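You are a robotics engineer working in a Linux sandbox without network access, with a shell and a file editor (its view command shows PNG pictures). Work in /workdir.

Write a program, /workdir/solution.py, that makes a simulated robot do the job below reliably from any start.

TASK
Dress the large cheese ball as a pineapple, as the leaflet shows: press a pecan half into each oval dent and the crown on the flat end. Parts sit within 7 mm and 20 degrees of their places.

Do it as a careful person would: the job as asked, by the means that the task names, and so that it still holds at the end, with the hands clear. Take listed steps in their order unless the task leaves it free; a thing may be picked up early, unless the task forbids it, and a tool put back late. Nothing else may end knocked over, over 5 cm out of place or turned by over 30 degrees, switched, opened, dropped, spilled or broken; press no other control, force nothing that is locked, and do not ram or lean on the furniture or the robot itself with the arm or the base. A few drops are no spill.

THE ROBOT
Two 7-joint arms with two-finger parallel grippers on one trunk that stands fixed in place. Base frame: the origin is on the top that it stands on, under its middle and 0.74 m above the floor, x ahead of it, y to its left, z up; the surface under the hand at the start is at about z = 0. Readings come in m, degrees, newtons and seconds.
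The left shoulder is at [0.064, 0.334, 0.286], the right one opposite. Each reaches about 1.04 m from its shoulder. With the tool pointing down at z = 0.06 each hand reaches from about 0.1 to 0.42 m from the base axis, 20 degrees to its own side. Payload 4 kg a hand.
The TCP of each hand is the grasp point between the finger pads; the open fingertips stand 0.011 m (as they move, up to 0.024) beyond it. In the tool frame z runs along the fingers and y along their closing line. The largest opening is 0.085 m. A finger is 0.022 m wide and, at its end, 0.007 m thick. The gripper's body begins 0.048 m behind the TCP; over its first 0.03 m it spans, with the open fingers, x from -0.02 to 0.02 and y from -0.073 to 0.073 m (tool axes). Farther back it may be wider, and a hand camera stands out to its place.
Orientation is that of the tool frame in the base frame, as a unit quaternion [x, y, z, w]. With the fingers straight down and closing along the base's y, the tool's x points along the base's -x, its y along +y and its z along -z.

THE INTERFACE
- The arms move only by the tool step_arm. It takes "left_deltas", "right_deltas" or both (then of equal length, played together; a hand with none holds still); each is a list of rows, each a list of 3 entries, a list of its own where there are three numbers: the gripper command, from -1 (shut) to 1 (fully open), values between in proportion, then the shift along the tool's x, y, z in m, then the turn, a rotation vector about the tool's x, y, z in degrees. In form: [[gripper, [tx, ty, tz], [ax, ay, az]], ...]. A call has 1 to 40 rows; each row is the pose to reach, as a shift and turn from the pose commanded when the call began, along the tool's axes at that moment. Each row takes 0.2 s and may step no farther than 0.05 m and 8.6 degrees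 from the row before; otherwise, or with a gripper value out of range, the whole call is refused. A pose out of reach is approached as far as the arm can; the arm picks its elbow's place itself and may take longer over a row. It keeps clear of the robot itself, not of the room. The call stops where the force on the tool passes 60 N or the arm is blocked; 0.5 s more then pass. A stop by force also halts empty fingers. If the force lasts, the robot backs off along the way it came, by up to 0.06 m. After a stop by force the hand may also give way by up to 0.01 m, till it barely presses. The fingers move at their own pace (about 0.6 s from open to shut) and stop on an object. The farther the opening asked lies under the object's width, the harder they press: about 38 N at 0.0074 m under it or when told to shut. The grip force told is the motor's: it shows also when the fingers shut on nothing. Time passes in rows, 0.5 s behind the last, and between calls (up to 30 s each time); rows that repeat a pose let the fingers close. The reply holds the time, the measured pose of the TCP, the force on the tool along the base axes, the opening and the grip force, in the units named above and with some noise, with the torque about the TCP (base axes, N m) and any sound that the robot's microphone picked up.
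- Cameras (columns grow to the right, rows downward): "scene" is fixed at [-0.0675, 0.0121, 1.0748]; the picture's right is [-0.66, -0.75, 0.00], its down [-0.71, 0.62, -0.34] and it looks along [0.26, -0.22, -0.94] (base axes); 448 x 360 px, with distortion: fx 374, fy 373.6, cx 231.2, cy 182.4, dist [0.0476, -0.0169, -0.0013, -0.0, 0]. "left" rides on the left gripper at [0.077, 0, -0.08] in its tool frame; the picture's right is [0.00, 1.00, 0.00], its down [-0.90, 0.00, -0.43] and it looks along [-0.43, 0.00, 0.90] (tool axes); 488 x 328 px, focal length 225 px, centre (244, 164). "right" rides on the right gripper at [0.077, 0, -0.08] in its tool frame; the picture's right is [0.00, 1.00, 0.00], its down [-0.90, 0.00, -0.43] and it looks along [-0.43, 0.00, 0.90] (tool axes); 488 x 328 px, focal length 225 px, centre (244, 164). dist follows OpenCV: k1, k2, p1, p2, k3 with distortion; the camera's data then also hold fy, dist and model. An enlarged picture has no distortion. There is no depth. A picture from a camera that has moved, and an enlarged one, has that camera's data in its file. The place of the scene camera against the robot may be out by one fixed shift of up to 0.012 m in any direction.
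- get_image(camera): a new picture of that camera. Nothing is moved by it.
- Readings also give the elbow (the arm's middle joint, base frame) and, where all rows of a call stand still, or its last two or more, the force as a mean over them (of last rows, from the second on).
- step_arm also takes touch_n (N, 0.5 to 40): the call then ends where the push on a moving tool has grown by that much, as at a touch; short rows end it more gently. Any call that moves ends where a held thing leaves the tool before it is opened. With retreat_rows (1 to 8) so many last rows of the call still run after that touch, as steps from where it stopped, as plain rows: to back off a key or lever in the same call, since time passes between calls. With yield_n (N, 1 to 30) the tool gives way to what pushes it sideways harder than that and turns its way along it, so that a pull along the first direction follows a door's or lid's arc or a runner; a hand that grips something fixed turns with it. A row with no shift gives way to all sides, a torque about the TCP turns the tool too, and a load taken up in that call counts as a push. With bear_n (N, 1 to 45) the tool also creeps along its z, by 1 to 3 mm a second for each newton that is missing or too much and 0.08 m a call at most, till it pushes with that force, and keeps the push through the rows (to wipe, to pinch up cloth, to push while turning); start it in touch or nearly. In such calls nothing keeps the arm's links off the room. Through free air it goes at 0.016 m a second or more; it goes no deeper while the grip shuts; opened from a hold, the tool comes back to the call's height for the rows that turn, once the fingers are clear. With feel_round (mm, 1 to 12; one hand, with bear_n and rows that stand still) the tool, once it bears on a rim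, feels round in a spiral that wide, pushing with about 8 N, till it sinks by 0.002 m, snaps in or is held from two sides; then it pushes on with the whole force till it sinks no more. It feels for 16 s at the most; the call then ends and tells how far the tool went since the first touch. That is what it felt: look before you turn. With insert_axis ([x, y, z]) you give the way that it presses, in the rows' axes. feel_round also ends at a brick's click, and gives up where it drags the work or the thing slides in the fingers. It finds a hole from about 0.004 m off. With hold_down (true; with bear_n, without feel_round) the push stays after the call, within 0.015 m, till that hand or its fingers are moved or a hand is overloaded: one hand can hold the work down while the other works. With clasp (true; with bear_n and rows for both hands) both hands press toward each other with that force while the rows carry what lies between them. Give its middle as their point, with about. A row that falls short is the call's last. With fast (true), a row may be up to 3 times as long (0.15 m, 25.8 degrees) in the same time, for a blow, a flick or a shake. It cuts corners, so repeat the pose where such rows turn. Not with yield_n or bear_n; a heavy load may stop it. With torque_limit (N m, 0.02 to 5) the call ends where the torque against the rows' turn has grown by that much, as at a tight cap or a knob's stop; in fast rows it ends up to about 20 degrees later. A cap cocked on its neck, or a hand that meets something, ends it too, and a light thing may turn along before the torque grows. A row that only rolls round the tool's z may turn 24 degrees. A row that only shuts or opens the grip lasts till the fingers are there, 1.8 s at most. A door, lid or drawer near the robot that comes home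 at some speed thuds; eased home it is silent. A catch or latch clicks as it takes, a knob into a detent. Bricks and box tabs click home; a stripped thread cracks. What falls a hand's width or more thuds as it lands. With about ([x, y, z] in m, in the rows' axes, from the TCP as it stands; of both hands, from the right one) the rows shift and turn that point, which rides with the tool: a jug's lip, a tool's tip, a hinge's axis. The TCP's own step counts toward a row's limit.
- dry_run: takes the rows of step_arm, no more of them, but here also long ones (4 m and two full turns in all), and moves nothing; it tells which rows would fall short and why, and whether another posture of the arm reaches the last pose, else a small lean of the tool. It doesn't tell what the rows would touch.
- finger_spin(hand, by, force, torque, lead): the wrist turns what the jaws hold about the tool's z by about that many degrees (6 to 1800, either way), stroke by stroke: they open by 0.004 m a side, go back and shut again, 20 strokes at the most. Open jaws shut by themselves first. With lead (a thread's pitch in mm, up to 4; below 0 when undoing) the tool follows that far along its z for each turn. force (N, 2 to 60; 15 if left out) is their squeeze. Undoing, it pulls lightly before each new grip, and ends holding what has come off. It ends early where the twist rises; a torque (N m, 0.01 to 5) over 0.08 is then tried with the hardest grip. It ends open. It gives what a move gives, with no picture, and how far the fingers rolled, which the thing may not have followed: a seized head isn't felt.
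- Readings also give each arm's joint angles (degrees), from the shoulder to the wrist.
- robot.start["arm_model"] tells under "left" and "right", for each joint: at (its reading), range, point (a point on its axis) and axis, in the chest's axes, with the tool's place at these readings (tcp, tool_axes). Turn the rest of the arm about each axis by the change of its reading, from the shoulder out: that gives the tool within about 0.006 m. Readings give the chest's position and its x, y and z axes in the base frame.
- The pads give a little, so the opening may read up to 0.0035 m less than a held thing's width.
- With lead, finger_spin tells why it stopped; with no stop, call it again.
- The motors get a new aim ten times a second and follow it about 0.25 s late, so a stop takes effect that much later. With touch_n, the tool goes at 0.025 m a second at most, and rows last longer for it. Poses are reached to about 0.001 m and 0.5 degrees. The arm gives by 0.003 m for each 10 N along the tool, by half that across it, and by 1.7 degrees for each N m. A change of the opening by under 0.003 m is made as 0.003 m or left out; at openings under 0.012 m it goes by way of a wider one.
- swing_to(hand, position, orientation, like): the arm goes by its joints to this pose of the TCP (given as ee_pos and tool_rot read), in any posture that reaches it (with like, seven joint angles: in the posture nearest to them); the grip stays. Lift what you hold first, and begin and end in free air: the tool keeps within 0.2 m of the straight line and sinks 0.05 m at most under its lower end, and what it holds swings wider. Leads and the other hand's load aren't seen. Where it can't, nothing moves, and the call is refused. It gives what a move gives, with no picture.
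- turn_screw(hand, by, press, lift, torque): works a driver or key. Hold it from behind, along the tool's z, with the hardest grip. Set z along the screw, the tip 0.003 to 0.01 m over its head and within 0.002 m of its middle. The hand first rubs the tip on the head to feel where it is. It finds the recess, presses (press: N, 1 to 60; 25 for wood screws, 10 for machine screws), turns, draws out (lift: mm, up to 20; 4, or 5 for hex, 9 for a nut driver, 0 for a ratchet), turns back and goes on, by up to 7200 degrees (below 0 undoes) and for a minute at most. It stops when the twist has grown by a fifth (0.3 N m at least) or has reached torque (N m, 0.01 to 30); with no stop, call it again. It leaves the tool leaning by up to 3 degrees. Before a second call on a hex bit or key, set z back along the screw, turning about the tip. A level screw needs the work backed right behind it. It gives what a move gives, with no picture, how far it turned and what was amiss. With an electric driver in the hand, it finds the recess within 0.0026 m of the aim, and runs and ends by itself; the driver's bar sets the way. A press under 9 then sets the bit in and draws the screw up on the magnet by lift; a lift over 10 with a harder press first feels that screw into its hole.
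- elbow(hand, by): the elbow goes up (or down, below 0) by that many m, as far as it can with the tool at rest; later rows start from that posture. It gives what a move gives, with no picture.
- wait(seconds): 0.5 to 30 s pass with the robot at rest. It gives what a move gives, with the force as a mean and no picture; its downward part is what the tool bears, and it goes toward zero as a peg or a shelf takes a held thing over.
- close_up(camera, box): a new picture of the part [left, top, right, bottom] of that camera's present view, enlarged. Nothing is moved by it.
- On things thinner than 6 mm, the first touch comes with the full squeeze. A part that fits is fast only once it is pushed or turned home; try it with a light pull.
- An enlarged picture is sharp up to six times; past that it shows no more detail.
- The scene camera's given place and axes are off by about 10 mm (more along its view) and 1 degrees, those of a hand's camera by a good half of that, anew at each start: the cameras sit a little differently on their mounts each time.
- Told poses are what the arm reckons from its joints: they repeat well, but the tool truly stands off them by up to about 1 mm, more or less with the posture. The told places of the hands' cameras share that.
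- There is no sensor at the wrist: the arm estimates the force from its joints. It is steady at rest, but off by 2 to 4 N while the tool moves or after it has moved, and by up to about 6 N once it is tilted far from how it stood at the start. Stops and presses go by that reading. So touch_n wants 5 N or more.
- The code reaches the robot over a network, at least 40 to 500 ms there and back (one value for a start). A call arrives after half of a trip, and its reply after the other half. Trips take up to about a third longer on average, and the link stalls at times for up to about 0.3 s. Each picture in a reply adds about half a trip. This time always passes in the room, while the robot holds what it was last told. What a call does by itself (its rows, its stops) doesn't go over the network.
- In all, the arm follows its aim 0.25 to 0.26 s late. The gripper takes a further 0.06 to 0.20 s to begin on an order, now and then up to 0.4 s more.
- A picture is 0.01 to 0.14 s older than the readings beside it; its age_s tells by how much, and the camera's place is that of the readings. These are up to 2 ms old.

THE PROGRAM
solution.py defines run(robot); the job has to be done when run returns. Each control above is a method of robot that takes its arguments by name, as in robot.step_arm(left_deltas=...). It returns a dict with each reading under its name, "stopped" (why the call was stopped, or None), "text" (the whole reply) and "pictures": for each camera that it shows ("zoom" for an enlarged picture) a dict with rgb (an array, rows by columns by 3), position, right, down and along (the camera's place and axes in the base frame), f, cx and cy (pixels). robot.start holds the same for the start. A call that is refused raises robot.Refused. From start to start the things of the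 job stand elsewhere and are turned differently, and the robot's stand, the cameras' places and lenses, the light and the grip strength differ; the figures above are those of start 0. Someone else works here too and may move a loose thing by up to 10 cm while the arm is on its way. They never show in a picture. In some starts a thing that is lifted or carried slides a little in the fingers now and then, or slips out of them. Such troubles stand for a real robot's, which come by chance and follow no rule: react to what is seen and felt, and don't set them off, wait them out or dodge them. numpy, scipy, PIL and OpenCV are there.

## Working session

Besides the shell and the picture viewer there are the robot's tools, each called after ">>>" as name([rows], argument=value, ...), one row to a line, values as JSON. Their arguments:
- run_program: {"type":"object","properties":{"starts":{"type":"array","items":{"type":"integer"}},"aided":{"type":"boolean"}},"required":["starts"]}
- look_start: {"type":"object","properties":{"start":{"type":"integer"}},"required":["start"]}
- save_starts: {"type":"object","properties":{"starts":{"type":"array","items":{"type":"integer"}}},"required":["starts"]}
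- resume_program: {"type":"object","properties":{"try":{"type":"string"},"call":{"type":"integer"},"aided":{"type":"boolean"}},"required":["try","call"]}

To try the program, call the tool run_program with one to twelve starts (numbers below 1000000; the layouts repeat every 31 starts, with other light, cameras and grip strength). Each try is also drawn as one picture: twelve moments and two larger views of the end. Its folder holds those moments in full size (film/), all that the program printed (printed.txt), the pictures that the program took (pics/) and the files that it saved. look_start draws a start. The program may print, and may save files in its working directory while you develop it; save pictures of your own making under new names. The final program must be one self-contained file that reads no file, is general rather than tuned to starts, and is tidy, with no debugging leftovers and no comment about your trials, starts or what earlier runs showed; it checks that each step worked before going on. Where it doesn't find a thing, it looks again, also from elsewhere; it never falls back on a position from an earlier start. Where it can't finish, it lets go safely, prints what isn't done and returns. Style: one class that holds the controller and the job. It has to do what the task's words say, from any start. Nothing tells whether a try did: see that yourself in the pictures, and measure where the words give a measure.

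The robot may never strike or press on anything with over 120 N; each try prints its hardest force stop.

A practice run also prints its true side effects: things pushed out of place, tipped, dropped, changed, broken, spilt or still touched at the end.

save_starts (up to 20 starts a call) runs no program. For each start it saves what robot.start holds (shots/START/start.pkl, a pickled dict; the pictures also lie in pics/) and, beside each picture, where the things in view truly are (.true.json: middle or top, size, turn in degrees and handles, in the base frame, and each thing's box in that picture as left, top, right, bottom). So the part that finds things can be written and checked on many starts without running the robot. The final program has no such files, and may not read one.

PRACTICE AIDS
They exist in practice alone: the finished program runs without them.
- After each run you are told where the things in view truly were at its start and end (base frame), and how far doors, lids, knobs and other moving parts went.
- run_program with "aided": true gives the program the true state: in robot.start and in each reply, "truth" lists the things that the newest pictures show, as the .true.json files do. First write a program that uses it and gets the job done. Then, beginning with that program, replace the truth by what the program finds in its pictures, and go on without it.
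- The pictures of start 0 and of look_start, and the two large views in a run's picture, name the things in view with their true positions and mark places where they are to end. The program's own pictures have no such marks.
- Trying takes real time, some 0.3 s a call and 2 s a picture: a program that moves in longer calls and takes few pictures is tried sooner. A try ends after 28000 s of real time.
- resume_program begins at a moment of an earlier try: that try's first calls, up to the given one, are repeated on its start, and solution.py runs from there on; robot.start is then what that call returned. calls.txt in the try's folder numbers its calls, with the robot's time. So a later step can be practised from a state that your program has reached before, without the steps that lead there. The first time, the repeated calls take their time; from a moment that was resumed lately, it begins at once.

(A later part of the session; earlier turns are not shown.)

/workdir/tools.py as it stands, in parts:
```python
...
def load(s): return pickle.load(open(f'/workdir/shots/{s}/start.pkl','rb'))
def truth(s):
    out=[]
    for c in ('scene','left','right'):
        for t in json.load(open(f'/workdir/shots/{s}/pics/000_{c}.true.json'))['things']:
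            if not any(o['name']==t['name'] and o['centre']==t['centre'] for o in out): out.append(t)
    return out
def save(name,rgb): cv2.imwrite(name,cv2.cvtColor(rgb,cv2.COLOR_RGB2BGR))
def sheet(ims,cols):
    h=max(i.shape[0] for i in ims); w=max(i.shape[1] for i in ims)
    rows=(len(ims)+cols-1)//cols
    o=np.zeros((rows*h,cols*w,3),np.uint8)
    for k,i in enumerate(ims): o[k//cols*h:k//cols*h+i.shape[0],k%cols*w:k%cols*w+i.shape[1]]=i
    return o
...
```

```bash
cd /workdir && cat src/10_motion.py
```

```text
    # ------------------------------------------------------------------ geometry

    @staticmethod
    def turn(axes, degrees):
        return Rotation.from_euler(axes, degrees, degrees=True).as_matrix()

    @staticmethod
    def unit(v):
        return v / np.linalg.norm(v, axis=-1, keepdims=True)

    @staticmethod
    def heading(v):
        return np.degrees(np.arctan2(v[1], v[0]))

    @staticmethod
    def angle(a, b):
        """Degrees between two unit vectors."""
        return np.degrees(np.arccos(np.clip(a @ b, -1, 1)))

    @staticmethod
    def to_segment(points, a, b):
        a, along = np.asarray(a, float), np.subtract(b, a)
        share = np.clip((points - a) @ along / max(along @ along, 1e-12), 0, 1)
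        return np.linalg.norm(points - a - share[..., None] * along, axis=-1)

    @staticmethod
    def tip_reach(opening):
        """How far the fingertips stand beyond the TCP at this opening."""
        return 0.0238 - 0.0571 * (1 - np.sqrt(1 - ((opening / 2 - 0.0046) / 0.0571) ** 2))

    @staticmethod
    def backed(pose, distance):
        """The pose drawn back along the fingers."""
        return pose[0] - distance * pose[1][:, 2], pose[1]

    def on_ball(self, place):
        """The pose of a dent or of the crown's seat, with z along its outward normal."""
        origin, axes = self.platter
        return origin + axes @ (np.array(place[:3]) / 1000), axes @ self.turn("yx", place[3:])

    # ------------------------------------------------------------------ kinematics

    def read_chain(self, hand):
        model, chest = self.robot.start["arm_model"][hand], np.array(self.robot.start["chest position"])
        axis = self.unit(np.array(model["axis"]))
        skew = np.array([np.cross(np.eye(3), a) for a in axis])
        return {"at": np.radians(model["at"]), "limits": np.radians(model["range"]), "axis": axis,
                "skew": skew, "skew2": skew @ skew, "point": np.array(model["point"]) + chest,
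                "tcp": np.array(model["tcp"]) + chest,
                "tool": Rotation.from_matrix(np.array(model["tool_axes"]).T).as_matrix()}

    def forward(self, hand, q):
        """TCP, tool axes, joint points and joint axes for each row of joint angles."""
        chain, q = self.chain[hand], np.atleast_2d(q)
        change = (q - chain["at"])[..., None, None]
        turns = np.eye(3) + np.sin(change) * chain["skew"] + (1 - np.cos(change)) * chain["skew2"]
        rot, shift = np.broadcast_to(np.eye(3), (len(q), 3, 3)), np.zeros((len(q), 3))
        points, axes = np.empty((len(q), 7, 3)), np.empty((len(q), 7, 3))
        for i in range(7):
            points[:, i] = rot @ chain["point"][i] + shift
            axes[:, i] = rot @ chain["axis"][i]
            rot = rot @ turns[:, i]
            shift = points[:, i] - rot @ chain["point"][i]
        return rot @ chain["tcp"] + shift, rot @ chain["tool"], points, axes

    def inverse(self, hand, pose, q, steps):
        """Damped least squares from each row of q; also tells which rows reach the pose."""
        q = np.array(q, ndmin=2)
        for _ in range(steps):
            tcp, tool, points, axes = self.forward(hand, q)
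            twist = Rotation.from_matrix(pose[1] @ tool.transpose(0, 2, 1)).as_rotvec()
            error = np.c_[pose[0] - tcp, 0.3 * twist]
            if np.abs(error).max() < 1e-4:
                break
            jac = np.concatenate([np.cross(axes, tcp[:, None] - points), 0.3 * axes], 2)
            gram = jac.transpose(0, 2, 1) @ jac + 1e-4 * np.eye(6)
            step = (jac @ np.linalg.solve(gram, error[..., None]))[..., 0]
            q += step * np.minimum(1, 0.4 / (np.abs(step).max(1) + 1e-9))[:, None]
        return q, np.linalg.norm(error, axis=1) < 1e-3

    def seeds(self, hand, pose):
        """Rough postures for a pose: the elbow swung about the shoulder-wrist line, on each joint branch."""
        chain = self.chain[hand]
        shoulder, wrist = chain["point"][1], pose[0] - 0.309 * pose[1][:, 2]
        span = np.linalg.norm(wrist - shoulder)
        if not 0.22 < span < 0.733:
            return np.empty((0, 7))
        line = (wrist - shoulder) / span
        along = (0.421 ** 2 - 0.314 ** 2 + span ** 2) / (2 * span)
        side = self.unit(np.cross(line, UP + [1e-3, 0, 0]))
        swivel = np.radians(np.arange(-88, 89, 11))[:, None]
        elbow = shoulder + along * line + np.sqrt(0.421 ** 2 - along ** 2) * (
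            np.cos(swivel) * np.cross(side, line) + np.sin(swivel) * side)
        upper, fore = self.unit(elbow - shoulder), self.unit(wrist - elbow)
        upper, fore = np.tile(upper, (4, 1)), np.tile(fore, (4, 1))
        fingers = np.broadcast_to(pose[1][:, 2], upper.shape)
        branch = np.repeat([[1, 1], [1, -1], [-1, 1], [-1, -1]], len(swivel), 0)
        q = np.zeros((len(upper), 7))
        links = (np.broadcast_to(UP, upper.shape), upper, fore, fingers)
        for k, sign in enumerate((branch[:, :1], 1, branch[:, 1:])):
            axes = self.forward(hand, q)[3]
            q[:, 2 * k] = self.angle_about(axes[:, 2 * k + 1], sign * np.cross(links[k], links[k + 1]), axes[:, 2 * k])
            axes = self.forward(hand, q)[3]
            q[:, 2 * k + 1] = self.angle_about(links[k], links[k + 1], axes[:, 2 * k + 1])
        _, tool, _, axes = self.forward(hand, q)
        q[:, 6] = self.angle_about(tool[:, :, 0], np.broadcast_to(pose[1][:, 0], upper.shape), axes[:, 6])
        return q

    @staticmethod
    def angle_about(a, b, axis):
        """Radians that turn a onto b about the axis, row by row."""
        flat = (a * b).sum(1) - (a * axis).sum(1) * (b * axis).sum(1)
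        return np.arctan2((np.cross(a, b) * axis).sum(1), flat)

    def joint_room(self, hand, q):
        limits = self.chain[hand]["limits"]
        return np.degrees(np.minimum(q - limits[:, 0], limits[:, 1] - q)).min(-1)

    # ------------------------------------------------------------------ clearance

    def body(self, hand, q, opening):
        """The arm as spheres: 6 for the fingers, then hand, wrist, forearm, elbow and upper arm."""
        tcp, tool, points, axes = self.forward(hand, q)
        half, tip = opening / 2, self.tip_reach(opening)
        fingers = [[0, s * y, z, r] for y, z, r in ((half + 0.002, tip - 0.011, 0.012),
                                                    (half + 0.008, tip - 0.036, 0.015),
                                                    (half + 0.018, tip - 0.062, 0.022)) for s in (1, -1)]
        local = np.r_[fingers, HAND_SPHERES]
        centres = [tcp[:, None] + local[:, :3] @ tool.transpose(0, 2, 1)]
        radii = list(local[:, 3])
        for joint, inner, width, count, radius in ((5, 3, 0.018, 5, 0.044), (3, 1, 0.030, 7, 0.050)):
            centres.append(points[:, joint, None] + np.array([[width], [-width]]) * axes[:, joint, None])
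            share = np.arange(1, count + 1)[:, None] / (count + 1)
            centres.append(points[:, joint, None] + share * (points[:, inner] - points[:, joint])[:, None])
            radii += [radius] * (count + 2)
        return np.concatenate(centres, 1), np.array(radii)

    def to_leaflet(self, points):
        """A lower bound of the distance to the leaflet with its stand."""
        back, across, height = np.moveaxis((points - self.leaflet[0]) @ self.leaflet[1], -1, 0)
        face = height * np.sin(LEAFLET_LEAN) - back * np.cos(LEAFLET_LEAN)
        slope = height * np.cos(LEAFLET_LEAN) + back * np.sin(LEAFLET_LEAN)
        beyond = np.where(face > 0, slope - LEAFLET_LENGTH, height - LEAFLET_LENGTH * np.cos(LEAFLET_LEAN))
        gaps = np.stack([face, beyond, np.abs(across) - LEAFLET_WIDTH / 2])
        return np.linalg.norm(np.maximum(gaps, 0), axis=0) + np.minimum(gaps.max(0), 0)

    def to_platter_rim(self, points):
        """Roughly the distance in plan to the platter's outline, negative inside."""
        local = ((points - self.platter[0]) @ self.platter[1])[..., :2]
        scale = (np.abs(local / PLATTER_RADII) ** 2.4).sum(-1) ** (1 / 2.4) + 1e-9
        return np.linalg.norm(local, axis=-1) * (1 - 1 / scale)

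    def to_low_things(self, points):
        """Distance to the table with its boards, to the platter and to the ball."""
        distance = points[..., 2] - 0.008
        if self.platter is None:
            return distance - 0.06
        local = (points - self.platter[0]) @ self.platter[1] - BALL_CENTRE
        scale = np.linalg.norm(local / (BALL_RADII + 0.007), axis=-1) + 1e-9
        ball = scale * (scale - 1) / (np.linalg.norm(local / (BALL_RADII + 0.007) ** 2, axis=-1) + 1e-9)
        platter = np.maximum(self.to_platter_rim(points), points[..., 2] - 0.016)
        return np.minimum(distance, np.minimum(ball, platter))

    def to_fixtures(self, points):
        """Distance to the leaflet, the wall, the mast and the two arm columns."""
        wall = WALL_BEHIND_LEAFLET - (points - self.leaflet[0]) @ self.leaflet[1][:, 0]
        found = [self.to_leaflet(points), wall, points[..., 0] + 0.45, 1.05 - np.abs(points[..., 1])]
        found += [self.to_segment(points, a, b) - radius for a, b, radius in MAST]
        return np.min(found, 0)

    def to_column(self, hand, points):
        shoulder = self.chain[hand]["point"][1]
        foot = np.r_[self.chain[hand]["point"][0, :2], 0.0]
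        return np.minimum(self.to_segment(points, foot, foot + 0.25 * UP) - 0.052,
                          np.linalg.norm(points - shoulder, axis=-1) - 0.072)

    def clearance(self, hand, q, opening, working=False, beside=None):
        """The least gap around the arm. Working fingers may come close to the work.

        beside is the posture of the other arm; without it only that arm's column counts.
        """
        centres, radii = self.body(hand, q, opening)
        work = self.to_low_things(centres)
        if self.crown_axis is not None:
            work = np.minimum(work, self.to_segment(centres, *self.crown_axis) - 0.031)
        if working:
            work[:, :6] = 1.0
        gap = np.minimum(np.minimum(work, self.to_fixtures(centres)), self.to_column(OTHER[hand], centres))
        gap[:, :-7] = np.minimum(gap[:, :-7], self.to_column(hand, centres[:, :-7]))
        folded = np.linalg.norm(centres[:, :19, None] - centres[:, None, -9:], axis=-1) - radii[-9:]
        gap[:, :19] = np.minimum(gap[:, :19], folded.min(-1))
        if beside is not None:
            others, sizes = self.body(OTHER[hand], beside, self.opening[OTHER[hand]])
            gap = np.minimum(gap, (np.linalg.norm(centres[:, :, None] - others, axis=-1) - sizes).min(-1) - 0.012)
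        return (gap - radii).min(1)

    # ------------------------------------------------------------------ planning

    def joints(self, hand):
        return np.radians(self.state[hand + "_joint angles"])

    @staticmethod
    def between(start, end, step=0.04, degrees=8.0):
        """Evenly spaced poses on the straight way from start to end."""
        twist = Rotation.from_matrix(start[1].T @ end[1]).as_rotvec()
        count = int(np.ceil(max(np.linalg.norm(end[0] - start[0]) / step,
                                np.degrees(np.linalg.norm(twist)) / degrees, 1e-6)))
        return [(start[0] + share * (end[0] - start[0]), start[1] @ Rotation.from_rotvec(share * twist).as_matrix())
                for share in np.arange(1, count + 1) / count]

    def follow(self, hand, q, poses, opening, beside=None):
        """Track straight moves through the poses from each posture; gives the least gap and joint room."""
        gap, room = np.ones(len(q)), np.full(len(q), 180.0)
        for start, end in zip(poses, poses[1:]):
            for pose in self.between(start, end, 0.035, 14.0):
                moved, reached = self.inverse(hand, pose, q, 5)
                smooth = reached & (np.abs(moved - q).max(1) < 0.6)
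                q = moved
                gap = np.minimum(gap, self.clearance(hand, q, opening, True, beside))
                room = np.minimum(room, np.where(smooth, self.joint_room(hand, q), -1))
        return gap, room

    def plan(self, hand, poses, opening=None, start=None):
        """The best posture at poses[0] from which straight moves lead through the rest.

        Gives a dict with the hand, the poses, the posture and its cost, or None.
        """
        opening = self.opening[hand] if opening is None else opening
        start = self.joints(hand) if start is None else start
        seeds = self.seeds(hand, poses[0])
        if not len(seeds):
            return None
        seeds = seeds[self.joint_room(hand, seeds) > 0]
        q, reached = self.inverse(hand, poses[0], np.r_[[start], seeds], 12)
        q = q[reached & (self.joint_room(hand, q) > 5)]
        if len(q):
            gap = self.clearance(hand, q, opening)
            q, gap = q[gap > 0.008], gap[gap > 0.008]
        if not len(q):
            return None
        later_gap, room = self.follow(hand, q, poses, opening)
        gap, room = np.minimum(gap, later_gap), np.minimum(room, self.joint_room(hand, q))
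        change = np.abs(q - start) * [1, 1, 1, 1, 0.8, 0.8, 0.6]
        cost = (change.max(1) + 0.2 * change.sum(1) + 4 * (0.71 - self.forward(hand, q)[2][:, 3, 2])
                + 100 * np.maximum(0, 0.02 - gap) + 0.15 * np.maximum(0, 16 - room) + 0.7 * (q[:, 1] < 0))
        cost[(gap < 0.004) | (room < 5)] = np.inf
        best = cost.argmin()
        if np.isinf(cost[best]):
            return None
        return {"hand": hand, "poses": poses, "q": q[best], "cost": cost[best], "gap": gap[best]}

    @staticmethod
    def cheapest(plans):
        return min((plan for plan in plans if plan), key=lambda plan: plan["cost"], default=None)

    def route(self, hand, goal):
        """Joint waypoints from the present posture to the goal (RRT-connect with shortcuts), or None."""
        start, beside, opening = self.joints(hand), self.joints(OTHER[hand]), self.opening[hand]
        ends = np.array([start, goal])
        end_gaps = self.clearance(hand, ends, opening, beside=beside)

        def free_part(a, b):
            q = np.linspace(a, b, int(np.abs(b - a).max() / 0.035) + 2)
            away = np.abs(q[:, None] - ends).max(-1)
            need = np.minimum(0.028, (end_gaps - 0.002 + 0.05 * away).min(1))
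            blocked = np.flatnonzero(self.clearance(hand, q, opening, beside=beside) < need)
            return (b, True) if not len(blocked) else (q[max(blocked[0] - 2, 0)], False)

        if free_part(start, goal)[1]:
            return [goal]
        limits = self.chain[hand]["limits"] + [0.12, -0.12]
        trees = [[(start, None)], [(goal, None)]]
        for attempt in range(1500):
            spread = 0.25 + attempt / 300
            target = start + self.random.uniform() * (goal - start) + self.random.normal(0, spread, 7)
            target = np.clip(target, limits[:, 0], limits[:, 1])
            for tree in trees if attempt % 2 else trees[::-1]:
                nearest = min(tree, key=lambda node: np.abs(node[0] - target).sum())
                target, joined = free_part(nearest[0], target)
                tree.append((target, nearest))
            if joined:
                break
        else:
            return None
        halves = [[], []]
        for half, tree in zip(halves, trees):
            node = tree[-1]
            while node:
                half.append(node[0])
                node = node[1]
        path = halves[0][::-1] + halves[1][1:]
        path = [a + share * (b - a) for a, b in zip(path, path[1:]) for share in (0, 1 / 3, 2 / 3)] + [goal]
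        waypoints, here = [], 0
        while here < len(path) - 1:
            here = next(k for k in range(len(path) - 1, here, -1)
                        if k == here + 1 or free_part(path[here], path[k])[1])
            waypoints.append(path[here])
        return waypoints

    def hops(self, hand, a, b):
        """Split a joint move into hops in which the tool stays near a straight line."""
        tcp = self.forward(hand, np.linspace(a, b, 12))[0]
        sag = min(tcp[0, 2], tcp[-1, 2]) - tcp[:, 2].min()
        if np.abs(b - a).max() < 1.6 and sag < 0.025 and self.to_segment(tcp, tcp[0], tcp[-1]).max() < 0.1:
            return [b]
        return self.hops(hand, a, (a + b) / 2) + self.hops(hand, (a + b) / 2, b)

    # ------------------------------------------------------------------ moving

    def pose(self, hand):
        return (np.array(self.state[hand + "_ee_pos"]),
                Rotation.from_quat(self.state[hand + "_tool_rot"]).as_matrix())

    def swing(self, hand, pose, q):
        try:
            self.state = self.robot.swing_to(hand=hand, position=pose[0].tolist(), like=np.degrees(q).tolist(),
                                             orientation=Rotation.from_matrix(pose[1]).as_quat().tolist())
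        except self.robot.Refused as refusal:
            raise Setback(f"swing refused: {refusal}") from refusal
        self.aim[hand] = pose
        self.check_arrival(hand, 0.004)

    def check_arrival(self, hand, within):
        position, axes = self.pose(hand)
        off = np.linalg.norm(position - self.aim[hand][0])
        twisted = Rotation.from_matrix(axes.T @ self.aim[hand][1]).magnitude() > 0.06
        if self.state["stopped"] or off > within or twisted:
            self.aim[hand] = position, axes
            raise Setback(f"the {hand} hand did not arrive: {self.state['stopped'] or 'it fell short'}")

    def go(self, plan):
        """Bring the arm to the first pose of a plan, with the other arm out of its way."""
        hand, goal = plan["hand"], plan["q"]
        if not self.has_room(plan, self.joints(OTHER[hand])):
            self.park(OTHER[hand], plan)
        waypoints = self.route(hand, goal)
        if waypoints is None:
            self.park(OTHER[hand], plan)
            waypoints = self.route(hand, goal)
        self.travel(hand, waypoints, plan["poses"][0])

    def travel(self, hand, waypoints, pose):
        if waypoints is None:
            raise Setback(f"no free way for the {hand} arm")
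        path = [self.joints(hand)] + waypoints
        hops = [q for a, b in zip(path, path[1:]) for q in self.hops(hand, a, b)]
        for q in hops[:-1]:
            tcp, tool = self.forward(hand, q)[:2]
            self.swing(hand, (tcp[0], tool[0]), q)
        self.swing(hand, pose, hops[-1])

    def has_room(self, plan, beside):
        hand, q = plan["hand"], plan["q"][None]
        gap = min(self.clearance(hand, q, self.opening[hand], True, beside)[0],
                  self.follow(hand, q, plan["poses"], self.opening[hand], beside)[0][0])
        return gap >= min(plan["gap"] - 0.004, 0.025)

    def park(self, hand, wanted=None):
        """Fold the arm up beside its column, where it leaves room for the other arm's plan."""
        side, shoulder = (1 if hand == "left" else -1), self.chain[hand]["point"][1]
        plans = []
        for bearing, penalty in ((75, 0), (105, 0.5), (45, 1), (135, 2), (10, 3), (-25, 4)):
            outward = self.turn("z", side * bearing)
            position = shoulder + outward @ [0.28, 0, 0.07]
            plan = self.cheapest(self.plan(hand, [(position, outward @ self.turn("z", roll) @ DOWN)])
                                 for roll in (0, 90, -90, 180))
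            if plan and plan["gap"] > 0.03 and (wanted is None or self.has_room(wanted, plan["q"])):
                plans.append(dict(plan, cost=plan["cost"] + 1.5 * penalty))
        for plan in sorted(plans, key=lambda plan: plan["cost"]):
            waypoints = self.route(hand, plan["q"])
            if waypoints:
                return self.travel(hand, waypoints, plan["poses"][0])
        raise Setback(f"nowhere to park the {hand} arm")

    def glide(self, hand, *poses, opening=None, step=0.03, rest=1, within=0.003, **options):
        """Move straight through the poses, then rest for some rows; without poses only the fingers move."""
        if opening is not None:
            self.opening[hand] = opening
        start = self.aim[hand]
        path = [p for a, b in zip((start,) + poses, poses) for p in self.between(a, b, step)]
        path += [poses[-1] if poses else start] * rest
        command = 2 * self.opening[hand] / FULL_OPENING - 1
        for first in range(0, len(path), 40):
            origin, axes = self.aim[hand]
            part = path[first:first + 40]
            rows = [[command, (axes.T @ (position - origin)).tolist(),
                     Rotation.from_matrix(axes.T @ tool).as_rotvec(degrees=True).tolist()] for position, tool in part]
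            try:
                self.state = self.robot.step_arm(**{hand + "_deltas": rows}, **options)
            except self.robot.Refused as refusal:
                raise Setback(f"move refused: {refusal}") from refusal
            self.aim[hand] = part[-1]
            self.check_arrival(hand, within)

    def set_opening(self, hand, opening):
        if abs(opening - self.opening[hand]) > 1e-4:
            self.glide(hand, opening=opening, rest=4, within=0.012)
        return self.state[hand + "_grip_width"]
```

```bash
cd /workdir && cat dev_base.py dev_exp.py dev2.py tools.py mk.sh
```

```text
import pickle, time, traceback
np.set_printoptions(suppress=True,precision=4,linewidth=160)
class Dev(PineappleDresser):
    def rawpic(s,h,name,pt=None,rad=None):
        if pt is None: o=s.robot.get_image(camera=h)
        else:
            p,R=s.pose(h); c=(R@CAMERA_AXES).T@(np.array(pt)-p-R@CAMERA_AT); u=244+225*c[0]/c[2]; v=164+225*c[1]/c[2]; r=225*rad/c[2]
            o=s.robot.close_up(camera=h,box=[float(max(0,u-r*1.488)),float(max(0,v-r)),float(min(488,u+r*1.488)),float(min(328,v+r))])
        p=list(o['pictures'].values())[0]
        pickle.dump((p,o.get('truth'),{k:v for k,v in o.items() if k not in('pictures','truth','text')}),open(name+'.pkl','wb'))
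        return o
    def log(s,h,tag=''):
        o=s.state; p,R=s.pose(h)
        extra=[l for l in o['text'].split('\n') if not l.startswith(('left','right','chest','t:','stops so'))]; extra=[l[:90] for l in extra]
        print(tag,'dev',((s.aim[h][0]-p)@R*1e3).round(1),'F',(np.array(o[h+'_contact_force'])@R).round(1),'w',o[h+'_grip_width'],'gf',o[h+'_grip_force'],*extra)
    def near(s,o,p,name='pecan half'):
        T=[t for t in o['truth'] if t['name']==name]
        if not T: return None
        t=min(T,key=lambda t:np.linalg.norm(np.array(t['centre'])-p)); return t['centre'],t['yaw'],t['tilt']
def things(o,name): return [t for t in o['truth'] if t['name']==name]
def setup(robot,di,zt=.003):
    d=Dev(robot); o=robot.start
    lf=things(o,'leaflet')[0]; Rl=d.turn('z',lf['yaw']+90); d.leaflet=(np.r_[lf['centre'][:2],0]-Rl[:,0]*.0925,Rl)
    b=things(o,'large cheese ball'); d.platter=(np.r_[b[0]['centre'][:2],0],d.turn('z',b[0]['yaw']))
    cr=things(o,'pineapple crown')
    if cr: d.crown_axis=(np.r_[cr[0]['centre'][:2],.02],np.r_[cr[0]['centre'][:2],.075])
    for t in [t for t in things(o,'pecan half') if t['tilt']==0]:
        pc=np.array(t['centre'])-[0,0,.0048]; yaw=t['yaw']
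        c,Rd=d.on_ball(DENTS[di]); n=Rd[:,2]; opts=[]
        for h in HANDS:
          for f in (0,180):
            R=d.turn('z',yaw+f)@DOWN; a=d.plan(h,[(pc+[0,0,.1],R),(pc+[0,0,.024+zt],R)],.034)
            for g in (0,180):
              R2=Rd@d.turn('z',g)@DOWN; b=a and d.plan(h,[(c+n*.08,R2),(c+n*.024,R2)],.018,a['q'])
              if a and b: opts.append(dict(a,cost=a['cost']+b['cost'],R2=R2))
        pl=d.cheapest(opts)
        if not pl: continue
        h=pl['hand']; R=pl['R2']; d.set_opening(h,.034); d.go(pl)
        d.glide(h,pl['poses'][1]); d.set_opening(h,.009); d.glide(h,pl['poses'][0])
        if d.state[h+'_grip_width']<.012: continue
        try: d.go(d.plan(h,[(c+n*.08,R),(c+n*.024,R)]))
        except Setback as e: print(e); continue
        return d,h,c,n,R
def things(o,name): return [t for t in o['truth'] if t['name']==name]
def setup(robot,di,zt=.003):
    d=Dev(robot); o=robot.start
    lf=things(o,'leaflet')[0]; Rl=d.turn('z',lf['yaw']+90); d.leaflet=(np.r_[lf['centre'][:2],0]-Rl[:,0]*.0925,Rl)
    b=things(o,'large cheese ball'); d.platter=(np.r_[b[0]['centre'][:2],0],d.turn('z',b[0]['yaw']))
    cr=things(o,'pineapple crown')
    if cr: d.crown_axis=(np.r_[cr[0]['centre'][:2],.02],np.r_[cr[0]['centre'][:2],.075])
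    for t in [t for t in things(o,'pecan half') if t['tilt']==0]:
        pc=np.array(t['centre'])-[0,0,.0048]; yaw=t['yaw']
        c,Rd=d.on_ball(DENTS[di]); n=Rd[:,2]; opts=[]
        for h in HANDS:
          for f in (0,180):
            R=d.turn('z',yaw+f)@DOWN; a=d.plan(h,[(pc+[0,0,.1],R),(pc+[0,0,.024+zt],R)],.034)
            for g in (0,180):
              R2=Rd@d.turn('z',g)@DOWN; b=a and d.plan(h,[(c+n*.08,R2),(c+n*.024,R2)],.018,a['q'])
              if a and b: opts.append(dict(a,cost=a['cost']+b['cost'],R2=R2))
        pl=d.cheapest(opts)
        if not pl: continue
        h=pl['hand']; R=pl['R2']; d.set_opening(h,.034); d.go(pl)
        d.glide(h,pl['poses'][1]); d.set_opening(h,.009); d.glide(h,pl['poses'][0])
        if d.state[h+'_grip_width']<.012: continue
        try: d.go(d.plan(h,[(c+n*.08,R),(c+n*.024,R)]))
        except Setback as e: print(e); continue
        return d,h,c,n,R
def run(robot):
    d,h,c,n,R=setup(robot,0)
    def depth(): return round(((d.pose(h)[0]-c)@n-.024)*1e3,1)
    def at(mm,y=0,x=0): return (c+n*(.024+mm/1000)+R[:,1]*y/1000+R[:,0]*x/1000,R)
    def look(name):
        o=d.rawpic(h,name,c,.02); p=o['pictures']['zoom']; im=cv2.GaussianBlur(p['rgb'].astype(float),(0,0),1.5)
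        m=(im[...,0]>1.35*im[...,1])&(im[...,0]>1.5*im[...,2]); m[:60]=0; m[125:]=0
        v,u=np.nonzero(m); ray=np.array(p['along'])+np.array(p['right'])*(u.mean()-p['cx'])/p['f']+np.array(p['down'])*(v.mean()-p['cy'])/p['f']
        P=np.array(p['position']); X=P+ray*((c+n*.005-P)@n)/(ray@n)
        return round((X-c)@R[:,1]*1e3,2)
    st={'y':0,'off':None}
    def probe(tag):
        d.set_opening(h,.023); d.glide(h,at(3,st['y']),rest=1); y0=look('a'); out=[]
        if st['off'] is None: st['off']=y0
        yp=y0-st['off']; s=-1 if yp>0 else 1
        for y in np.arange(2.6,7.1,.3):
            d.glide(h,at(3,yp+s*y),rest=1,within=.02); o=d.state
            out.append('%.1f/%.1f/%.1f/%.1f'%(s*((d.pose(h)[0]-c)@R[:,1]*1e3-yp),s*np.array(o[h+'_contact_force'])@R[:,1],o[h+'_grip_force'],mv:=s*(look('a')-y0)))
            if abs(mv)>1.5: break
        print(tag,'y/F/gf/moved',*out)
        st['y']=yp+s*mv
        d.glide(h,at(3,st['y']),rest=1,within=.02)
    d.glide(h,at(4),rest=1)
    probe('dropped'); probe('again'); probe('again')
    for push in (-.5,.3,1,2,4,0.3,1,2,4):
        d.glide(h,at(20,st['y'])); d.set_opening(h,.007)
        d.glide(h,at(11,st['y']),rest=0); d.glide(h,at(8.8-push,st['y']),step=.002,rest=2,within=.03); d.log(h,f'top {push} {depth()}')
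        try: d.glide(h,at(20,st['y']),step=.004,within=.03)
        except Setback as e: print(e); d.glide(h,at(20,st['y']))
        probe(f'  top {push}'); probe('  again')
import pickle, json, numpy as np, cv2
def load(s): return pickle.load(open(f'/workdir/shots/{s}/start.pkl','rb'))
def truth(s):
    out=[]
    for c in ('scene','left','right'):
        for t in json.load(open(f'/workdir/shots/{s}/pics/000_{c}.true.json'))['things']:
            if not any(o['name']==t['name'] and o['centre']==t['centre'] for o in out): out.append(t)
    return out
def save(name,rgb): cv2.imwrite(name,cv2.cvtColor(rgb,cv2.COLOR_RGB2BGR))
def sheet(ims,cols):
    h=max(i.shape[0] for i in ims); w=max(i.shape[1] for i in ims)
    rows=(len(ims)+cols-1)//cols
    o=np.zeros((rows*h,cols*w,3),np.uint8)
    for k,i in enumerate(ims): o[k//cols*h:k//cols*h+i.shape[0],k%cols*w:k%cols*w+i.shape[1]]=i
    return o
import os,glob
def rd(run,n):
    d=glob.glob(f'/workdir/runs/{run:03d}_*')[0] if isinstance(run,int) else run
    return pickle.load(open(f'{d}/{n}.pkl','rb'))[0]
def show(run,names,cols=3,out='v/a.png',scale=1):
    ims=[]
    for n in names:
        try: im=rd(run,n)['rgb'].copy()
        except FileNotFoundError: continue
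        if scale!=1: im=cv2.resize(im,None,fx=scale,fy=scale,interpolation=cv2.INTER_CUBIC)
        cv2.putText(im,n,(5,20),0,0.6,(255,0,0),2); ims.append(im)
    save(out,sheet(ims,cols))
#!/bin/bash
cd /workdir; cat src/[0-8]*.py > sol_core.py; cat sol_core.py dev_base.py $1 > solution.py; python3 -c "import ast;ast.parse(open('solution.py').read())"
```

```bash
cd /workdir && cat recon.py recon2.py; ls shots/0 shots/0/pics runs runs/005 runs/005/pics | head -120
```

```text
from tools import *
from scipy.optimize import least_squares
from scipy.spatial.transform import Rotation as Rot
from scipy.ndimage import map_coordinates
np.set_printoptions(precision=4,suppress=True,linewidth=150)
def ovals(rgb):
    f=cv2.GaussianBlur(rgb.astype(np.float32),(0,0),0.8)+1
    r=f[...,2]/f[...,0]
    ball=(f[...,1]/f[...,0]>0.85)&(r<0.9)&(f[...,0]>60)
    t=cv2.threshold((r[ball]*255).astype(np.uint8),0,255,cv2.THRESH_OTSU)[0]/255
    m=((r<t)&(f[...,1]/f[...,0]>0.7)).astype(np.uint8)
    m=cv2.morphologyEx(m,cv2.MORPH_OPEN,np.ones((5,5)))
    out=[]
    for c in cv2.findContours(m,cv2.RETR_EXTERNAL,cv2.CHAIN_APPROX_NONE)[0]:
        if len(c)<40: continue
        e=cv2.fitEllipse(c); a=cv2.contourArea(c)
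        if abs(a/(np.pi*e[1][0]*e[1][1]/4)-1)<0.03 and 300<a<9000 and c.min()>1 and c[...,1].max()<326: out.append(e)
    return out
def rim(rgb,e):
    g=cv2.GaussianBlur(rgb[...,1].astype(np.float32),(0,0),0.7)
    t=np.linspace(0,2*np.pi,48,endpoint=False); a=np.radians(e[2]); R=np.array([[np.cos(a),-np.sin(a)],[np.sin(a),np.cos(a)]])
    p=np.c_[np.cos(t)*e[1][0]/2,np.sin(t)*e[1][1]/2]@R.T+e[0]
    n=np.c_[np.cos(t)/e[1][0],np.sin(t)/e[1][1]]@R.T; n/=np.linalg.norm(n,axis=1)[:,None]
    s=np.arange(-5,3,.1); q=p[:,None]+n[:,None]*s[None,:,None]
    v=map_coordinates(g,[q[...,1],q[...,0]],order=3,mode='nearest')
    return p+n*s[v.argmin(1)][:,None]
def cam(p): return p['position'],Rot.from_matrix(np.c_[p['right'],p['down'],p['along']]).as_matrix()
def rays(p,uv,cal=np.zeros(6)):
    o,R=cam(p); o=o+R@cal[:3]; R=R@Rot.from_rotvec(cal[3:]).as_matrix()
    d=np.c_[(uv[:,0]+.5-p['cx'])/p['f'],(uv[:,1]+.5-p['cy'])/p['f'],np.ones(len(uv))]@R.T
    return o,d/np.linalg.norm(d,axis=1)[:,None]
def recon(run,names,C,yaw,init=None):
    Rb=Rot.from_euler('z',yaw,degrees=True).as_matrix(); C=np.array([C[0],C[1],0])
    obs=[]
    for n in names:
        try: p=rd(run,n)
        except FileNotFoundError: continue
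        for e in ovals(p['rgb']):
            pts=rim(p['rgb'],e); o,d=rays(p,np.array([e[0]]))
            o=Rb.T@(o-C); d=d[0]@Rb
            ts=np.arange(.05,.5,.0005); X=o+ts[:,None]*d
            ins=(((X-[-.04,0,.012])/[.105,.062,.045])**2).sum(1)<1
            ins&=X[:,0]<.055
            if ins.any(): obs.append((p,pts,X[ins.argmax()],n))
    cl=[];idx=[]
    for p,pts,X,n in obs:
        d=[np.linalg.norm((np.mean(c,0)-X)) for c in cl]
        if d and min(d)<.014: cl[int(np.argmin(d))].append(X); idx.append(int(np.argmin(d)))
        else: cl.append([X]); idx.append(len(cl)-1)
    good=[i for i in range(len(cl)) if len(cl[i])>=3]
    obs=[(o,good.index(i)) for o,i in zip(obs,idx) if i in good]
    x0=[np.zeros(6)]
    for i in good:
        X=np.mean(cl[i],0); n=(X-[-.04,0,.012])/np.array([.105,.062,.045])**2; n/=np.linalg.norm(n)
        if X[0]>.045: n=np.array([1,0,.2])
        x0.append(np.r_[X,0,np.arctan2(n[0],np.hypot(n[1],n[2])),np.arctan2(-n[1],n[2]),.0165,.0105])
    def res(x):
        r=[]
        for (p,pts,_,_),i in obs:
            m=x[6+8*i:14+8*i]; R=Rot.from_euler('zyx',m[3:6]).as_matrix()
            o,d=rays(p,pts,x[:6]); o=Rb.T@(o-C); d=d@Rb
            X=o+d*(((m[:3]-o)@R[:,2])/(d@R[:,2]))[:,None]; L=(X-m[:3])@R
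            r.append((np.hypot(L[:,0]/m[6],L[:,1]/m[7])-1)*12*np.abs(d@R[:,2])**.5)
        return np.concatenate(r+[x[:3]*20,x[3:6]*10])
    s=least_squares(res,np.concatenate(x0),loss='soft_l1',f_scale=.2,x_scale='jac',max_nfev=25)
    print('rms',np.sqrt(np.mean(s.fun**2)),'cal',s.x[:3]*1e3,np.degrees(s.x[3:6]))
    M=s.x[6:].reshape(-1,8); cnt=[len(cl[i]) for i in good]
    o=np.lexsort((M[:,0],np.round(M[:,1]/.023)))
    for i in o: print(cnt[i],(M[i,:3]*1e3).round(1),np.degrees(M[i,3:6]).round(1),(M[i,6:]*1e3).round(2))
    return M[o]
if __name__=='__main__':
    M=recon(5,['b%d'%i for i in range(8)]+['e0','e1'],[.361,-.223],-92); np.save('M0.npy',M)
from recon import *
# x,y,z,pitch,roll,spin
H=np.array([[-110.1,0,43.9,-22.4,0,0],[-67.8,0,54.7,-9.1,0,0],[-25.6,0,57.3,1.4,0,0],[16.7,0,52.4,11.8,0,0],
[-89,26,47,-16,-19,0],[-46.7,26,53.3,-4,-17.5,0],[-4.4,26,52.2,7,-17.6,0],[-68,49,39.3,-9.8,-39,0],[-25.5,49,43.2,1.8,-39,0],[61,0,28,80,0,0]])
def model(H,sz):
    out=[]
    for k,h in enumerate(H):
        for s in ([1,-1] if 4<=k<9 else [0]):
            R=Rot.from_euler('zyx',[h[5]*s,h[3],h[4]*s],degrees=True).as_matrix()
            out.append((np.array([h[0],h[1]*s,h[2]])*1e-3,R,sz[:2]*1e-3 if k<9 else sz[[2,2]]*1e-3))
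    return out
def proj(p,X,cal):
    o,R=cam(p); o=o+R@cal[:3]; R=R@Rot.from_rotvec(cal[3:]).as_matrix()
    c=(X-o)@R; return c[:,:2]/c[:,2:]*p['f']+[p['cx']-.5,p['cy']-.5],o
def go(run,names,C,yaw,cal,H=H,free=True):
    P=[rd(run,n) for n in names]
    x=np.r_[cal,H.ravel(),16.6,10.1,14.,0.]; C=np.array([*C,0])
    t=np.linspace(0,2*np.pi,40,endpoint=False)
    def rings(x):
        Rb=Rot.from_euler('z',yaw+x[-1],degrees=True).as_matrix()
        return [((c+np.c_[np.cos(t)*s[0],np.sin(t)*s[1],0*t]@R.T)@Rb.T+C,Rb@R[:,2]) for c,R,s in model(x[6:-4].reshape(-1,6),x[-4:-1])]
    for w in (8,6,4,3,2,2):
        obs=[]
        for p in P:
            g=cv2.GaussianBlur(p['rgb'][...,1].astype(np.float32),(0,0),0.8)
            for i,(X,n) in enumerate(rings(x)):
                uv,o=proj(p,X,x[:6]); v=o-X.mean(0)
                if v@n/np.linalg.norm(v)<.45 or uv.min()<3 or uv[:,0].max()>485 or uv[:,1].max()>324: continue
                tg=np.roll(uv,-1,0)-np.roll(uv,1,0); nn=np.c_[tg[:,1],-tg[:,0]]; nn/=np.linalg.norm(nn,axis=1)[:,None]
                ww=w*(2 if i==14 else 1)
                s=np.arange(-ww,ww,.1); q=uv[:,None]+nn[:,None]*s[None,:,None]
                val=map_coordinates(g,[q[...,1],q[...,0]],order=3,mode='nearest')
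                obs.append((p,i,uv+nn*s[val.argmin(1)][:,None],nn))
        def res(x):
            rr=rings(x)
            return np.concatenate([((proj(p,rr[i][0],x[:6])[0]-uv)*nn).sum(1) for p,i,uv,nn in obs]+[x[:3]*20,x[3:6]*10,(x[6:-4]-H.ravel())*.01])
        s=least_squares(res,x,loss='cauchy',f_scale=.7,x_scale='jac',max_nfev=6); x=s.x
        print(w,len(obs),np.median(abs(s.fun)))
    print('cal',x[:3]*1e3,np.degrees(x[3:6])); print(x[6:-4].reshape(-1,6).round(1),x[-4:])
    ims=[]
    for p in P:
        im=p['rgb'].copy()
        for X,n in rings(x):
            for u in proj(p,X,x[:6])[0]: cv2.circle(im,tuple(np.round(u).astype(int)),1,(255,0,0),-1)
        ims.append(im)
    save('v/a.png',sheet(ims[-4:],4))
    return x
if __name__=='__main__':
    go(5,['b%d'%i for i in range(8)]+['e0','e1'],[.361,-.223],-92,np.r_[np.array([-5.3,2.1,-6.8])*1e-3,np.radians([.575,.19,-.26])])
runs:
002_start1
004_start0
005_start0
006_start0
007_start0
008_start0
009_start0
010_start0
011_start0
012_start0
013_start0
014_start0
015_start0
016_start0
017_start0
018_start0
019_start0
020_start0
021_start0
022_start0
023_start0
024_start0
025_start0
026_start0
027_start0
028_start0
029_start0
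030_start0
031_start0
032_start0
033_start0
034_start0
035_start0
036_start0

shots/0:
pics
start.pkl

shots/0/pics:
000_left.json
000_left.png
000_left.true.json
000_right.json
000_right.png
000_right.true.json
000_scene.json
000_scene.png
000_scene.true.jsonls: cannot access 'runs/005': No such file or directory
ls: cannot access 'runs/005/pics': No such file or directory
```

View /workdir/v/scenes0.png

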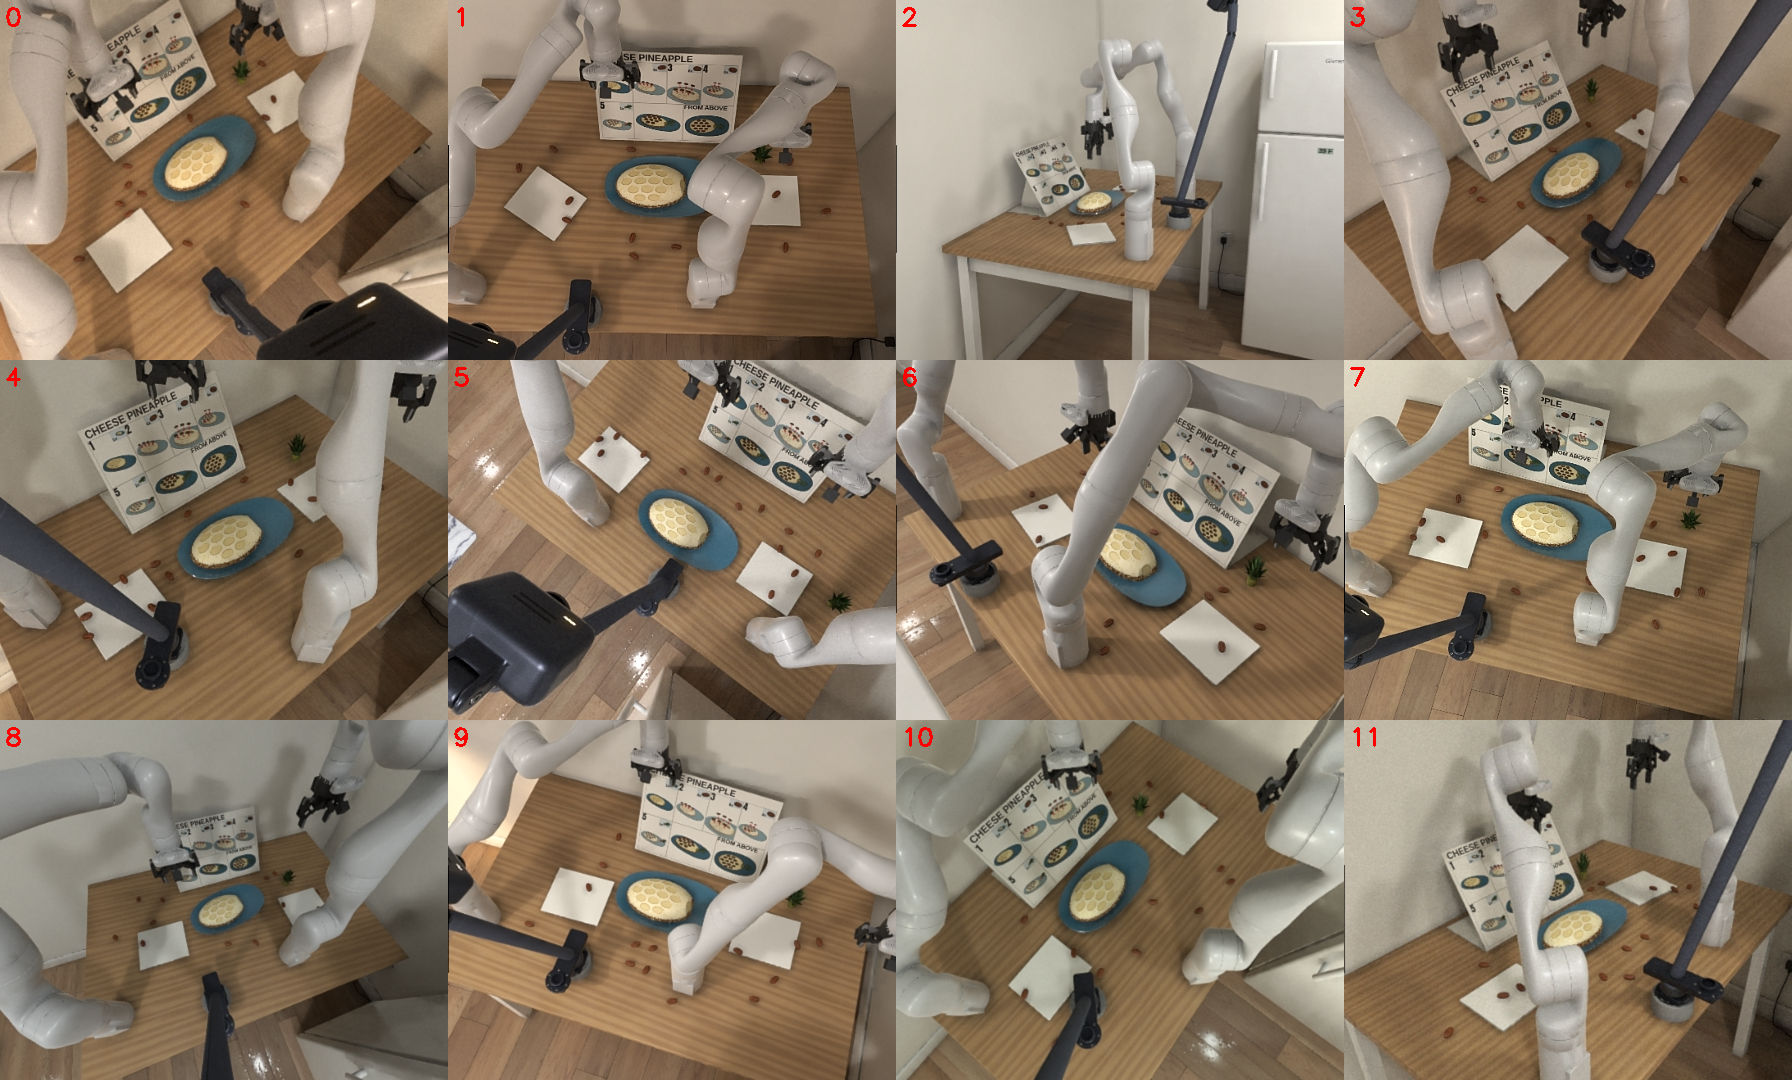

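```bash
cd /workdir && python3 -c "
from tools import *
ims=[]
for s in range(0,8):
    o=load(s)
    for c in ('left','right'):
        im=o['pictures'][c]['rgb'].copy(); cv2.putText(im,f'{s}{c}',(5,20),0,0.6,(255,0,0),2); ims.append(im)
save('v/a.png',sheet(ims,4))
print({k:(v if k!='rgb' else v.shape) for k,v in load(0)['pictures']['scene'].items()})
print({k:(v if k!='rgb' else v.shape) for k,v in load(0)['pictures']['left'].items()})
for t in truth(0): print(t)
"
```

```text
{'position': array([-0.0675,  0.0121,  1.0748]), 'right': array([-0.6562, -0.7546,  0.    ]), 'down': array([-0.71  ,  0.6175, -0.3385]), 'along': array([ 0.2554, -0.2221, -0.941 ]), 'f': 374.0, 'cx': 231.2, 'cy': 182.4, 'fy': 373.6, 'dist': array([ 0.0476, -0.0169, -0.0013, -0.    ,  0.    ]), 'model': 'radial', 'age_s': 0.124, 'rgb': (360, 448, 3)}
{'position': array([ 0.3763, -0.0756,  0.4391]), 'right': array([ 1.0e-04,  1.0e+00, -2.2e-03]), 'down': array([9.017e-01, 8.000e-04, 4.323e-01]), 'along': array([ 0.4323, -0.002 , -0.9017]), 'f': 225.0, 'cx': 244.0, 'cy': 164.0, 'age_s': 0.139, 'rgb': (328, 488, 3)}
{'name': 'large cheese ball', 'centre': [0.361, -0.223, 0.029], 'size': [0.36, 0.2, 0.057], 'yaw': -92.0, 'tilt': 0, 'foot_top_z': [0.0, 0.057], 'box': [152, 115, 256, 201]}
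{'name': 'pecan half', 'centre': [0.399, -0.002, 0.005], 'size': [0.03, 0.018, 0.009], 'yaw': -148.0, 'tilt': 0, 'foot_top_z': [0.0, 0.009], 'box': [137, 190, 147, 197]}
{'name': 'pecan half', 'centre': [0.337, -0.458, 0.013], 'size': [0.03, 0.018, 0.009], 'yaw': 23.0, 'tilt': 0, 'foot_top_z': [0.008, 0.017], 'box': [262, 114, 271, 121]}
{'name': 'pecan half', 'centre': [0.371, 0.065, 0.009], 'size': [0.03, 0.018, 0.009], 'yaw': -85.0, 'tilt': 40, 'foot_top_z': [-0.001, 0.02], 'box': [125, 210, 134, 218]}
{'name': 'pecan half', 'centre': [0.166, -0.213, 0.005], 'size': [0.03, 0.018, 0.009], 'yaw': -157.0, 'tilt': 0, 'foot_top_z': [0.0, 0.009], 'box': [240, 200, 250, 208]}
{'name': 'pecan half', 'centre': [0.448, 0.013, 0.005], 'size': [0.03, 0.018, 0.009], 'yaw': 107.0, 'tilt': 0, 'foot_top_z': [0.0, 0.009], 'box': [124, 181, 132, 190]}
{'name': 'pecan half', 'centre': [0.503, -0.594, 0.005], 'size': [0.03, 0.018, 0.009], 'yaw': -155.0, 'tilt': 0, 'foot_top_z': [0.0, 0.009], 'box': [257, 60, 266, 67]}
{'name': 'pecan half', 'centre': [0.415, 0.065, 0.005], 'size': [0.03, 0.018, 0.009], 'yaw': 32.0, 'tilt': 0, 'foot_top_z': [0.0, 0.009], 'box': [115, 200, 125, 207]}
{'name': 'pecan half', 'centre': [0.504, -0.276, 0.005], 'size': [0.03, 0.018, 0.009], 'yaw': -28.0, 'tilt': 0, 'foot_top_z': [0.0, 0.009], 'box': [187, 113, 193, 122]}
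{'name': 'pecan half', 'centre': [0.359, 0.248, 0.005], 'size': [0.03, 0.018, 0.009], 'yaw': 56.0, 'tilt': 0, 'foot_top_z': [0.0, 0.009], 'box': [73, 256, 85, 262]}
{'name': 'pecan half', 'centre': [0.5, -0.023, 0.005], 'size': [0.03, 0.018, 0.009], 'yaw': 40.0, 'tilt': 0, 'foot_top_z': [0.0, 0.009], 'box': [122, 163, 133, 169]}
{'name': 'pecan half', 'centre': [0.188, -0.01, 0.005], 'size': [0.03, 0.018, 0.009], 'yaw': 31.0, 'tilt': 0, 'foot_top_z': [0.0, 0.009], 'box': [182, 240, 193, 247]}
{'name': 'pecan half', 'centre': [0.37, -0.524, 0.013], 'size': [0.03, 0.018, 0.009], 'yaw': -26.0, 'tilt': 0, 'foot_top_z': [0.008, 0.017], 'box': [271, 95, 276, 104]}
{'name': 'pineapple crown', 'centre': [0.498, -0.497, 0.05], 'size': [0.054, 0.054, 0.1], 'yaw': 180.0, 'tilt': 0, 'foot_top_z': [0.0, 0.1], 'box': [232, 59, 253, 85]}
{'name': 'pecan board', 'centre': [0.344, -0.548, 0.004], 'size': [0.19, 0.16, 0.008], 'yaw': -99.0, 'tilt': 0, 'foot_top_z': [0.0, 0.008], 'box': [247, 71, 304, 133]}
{'name': 'leaflet', 'centre': [0.636, -0.21, 0.133], 'size': [0.42, 0.193, 0.265], 'yaw': -90.0, 'tilt': 0, 'foot_top_z': [0.0, 0.265], 'box': [64, -4, 216, 161]}
```

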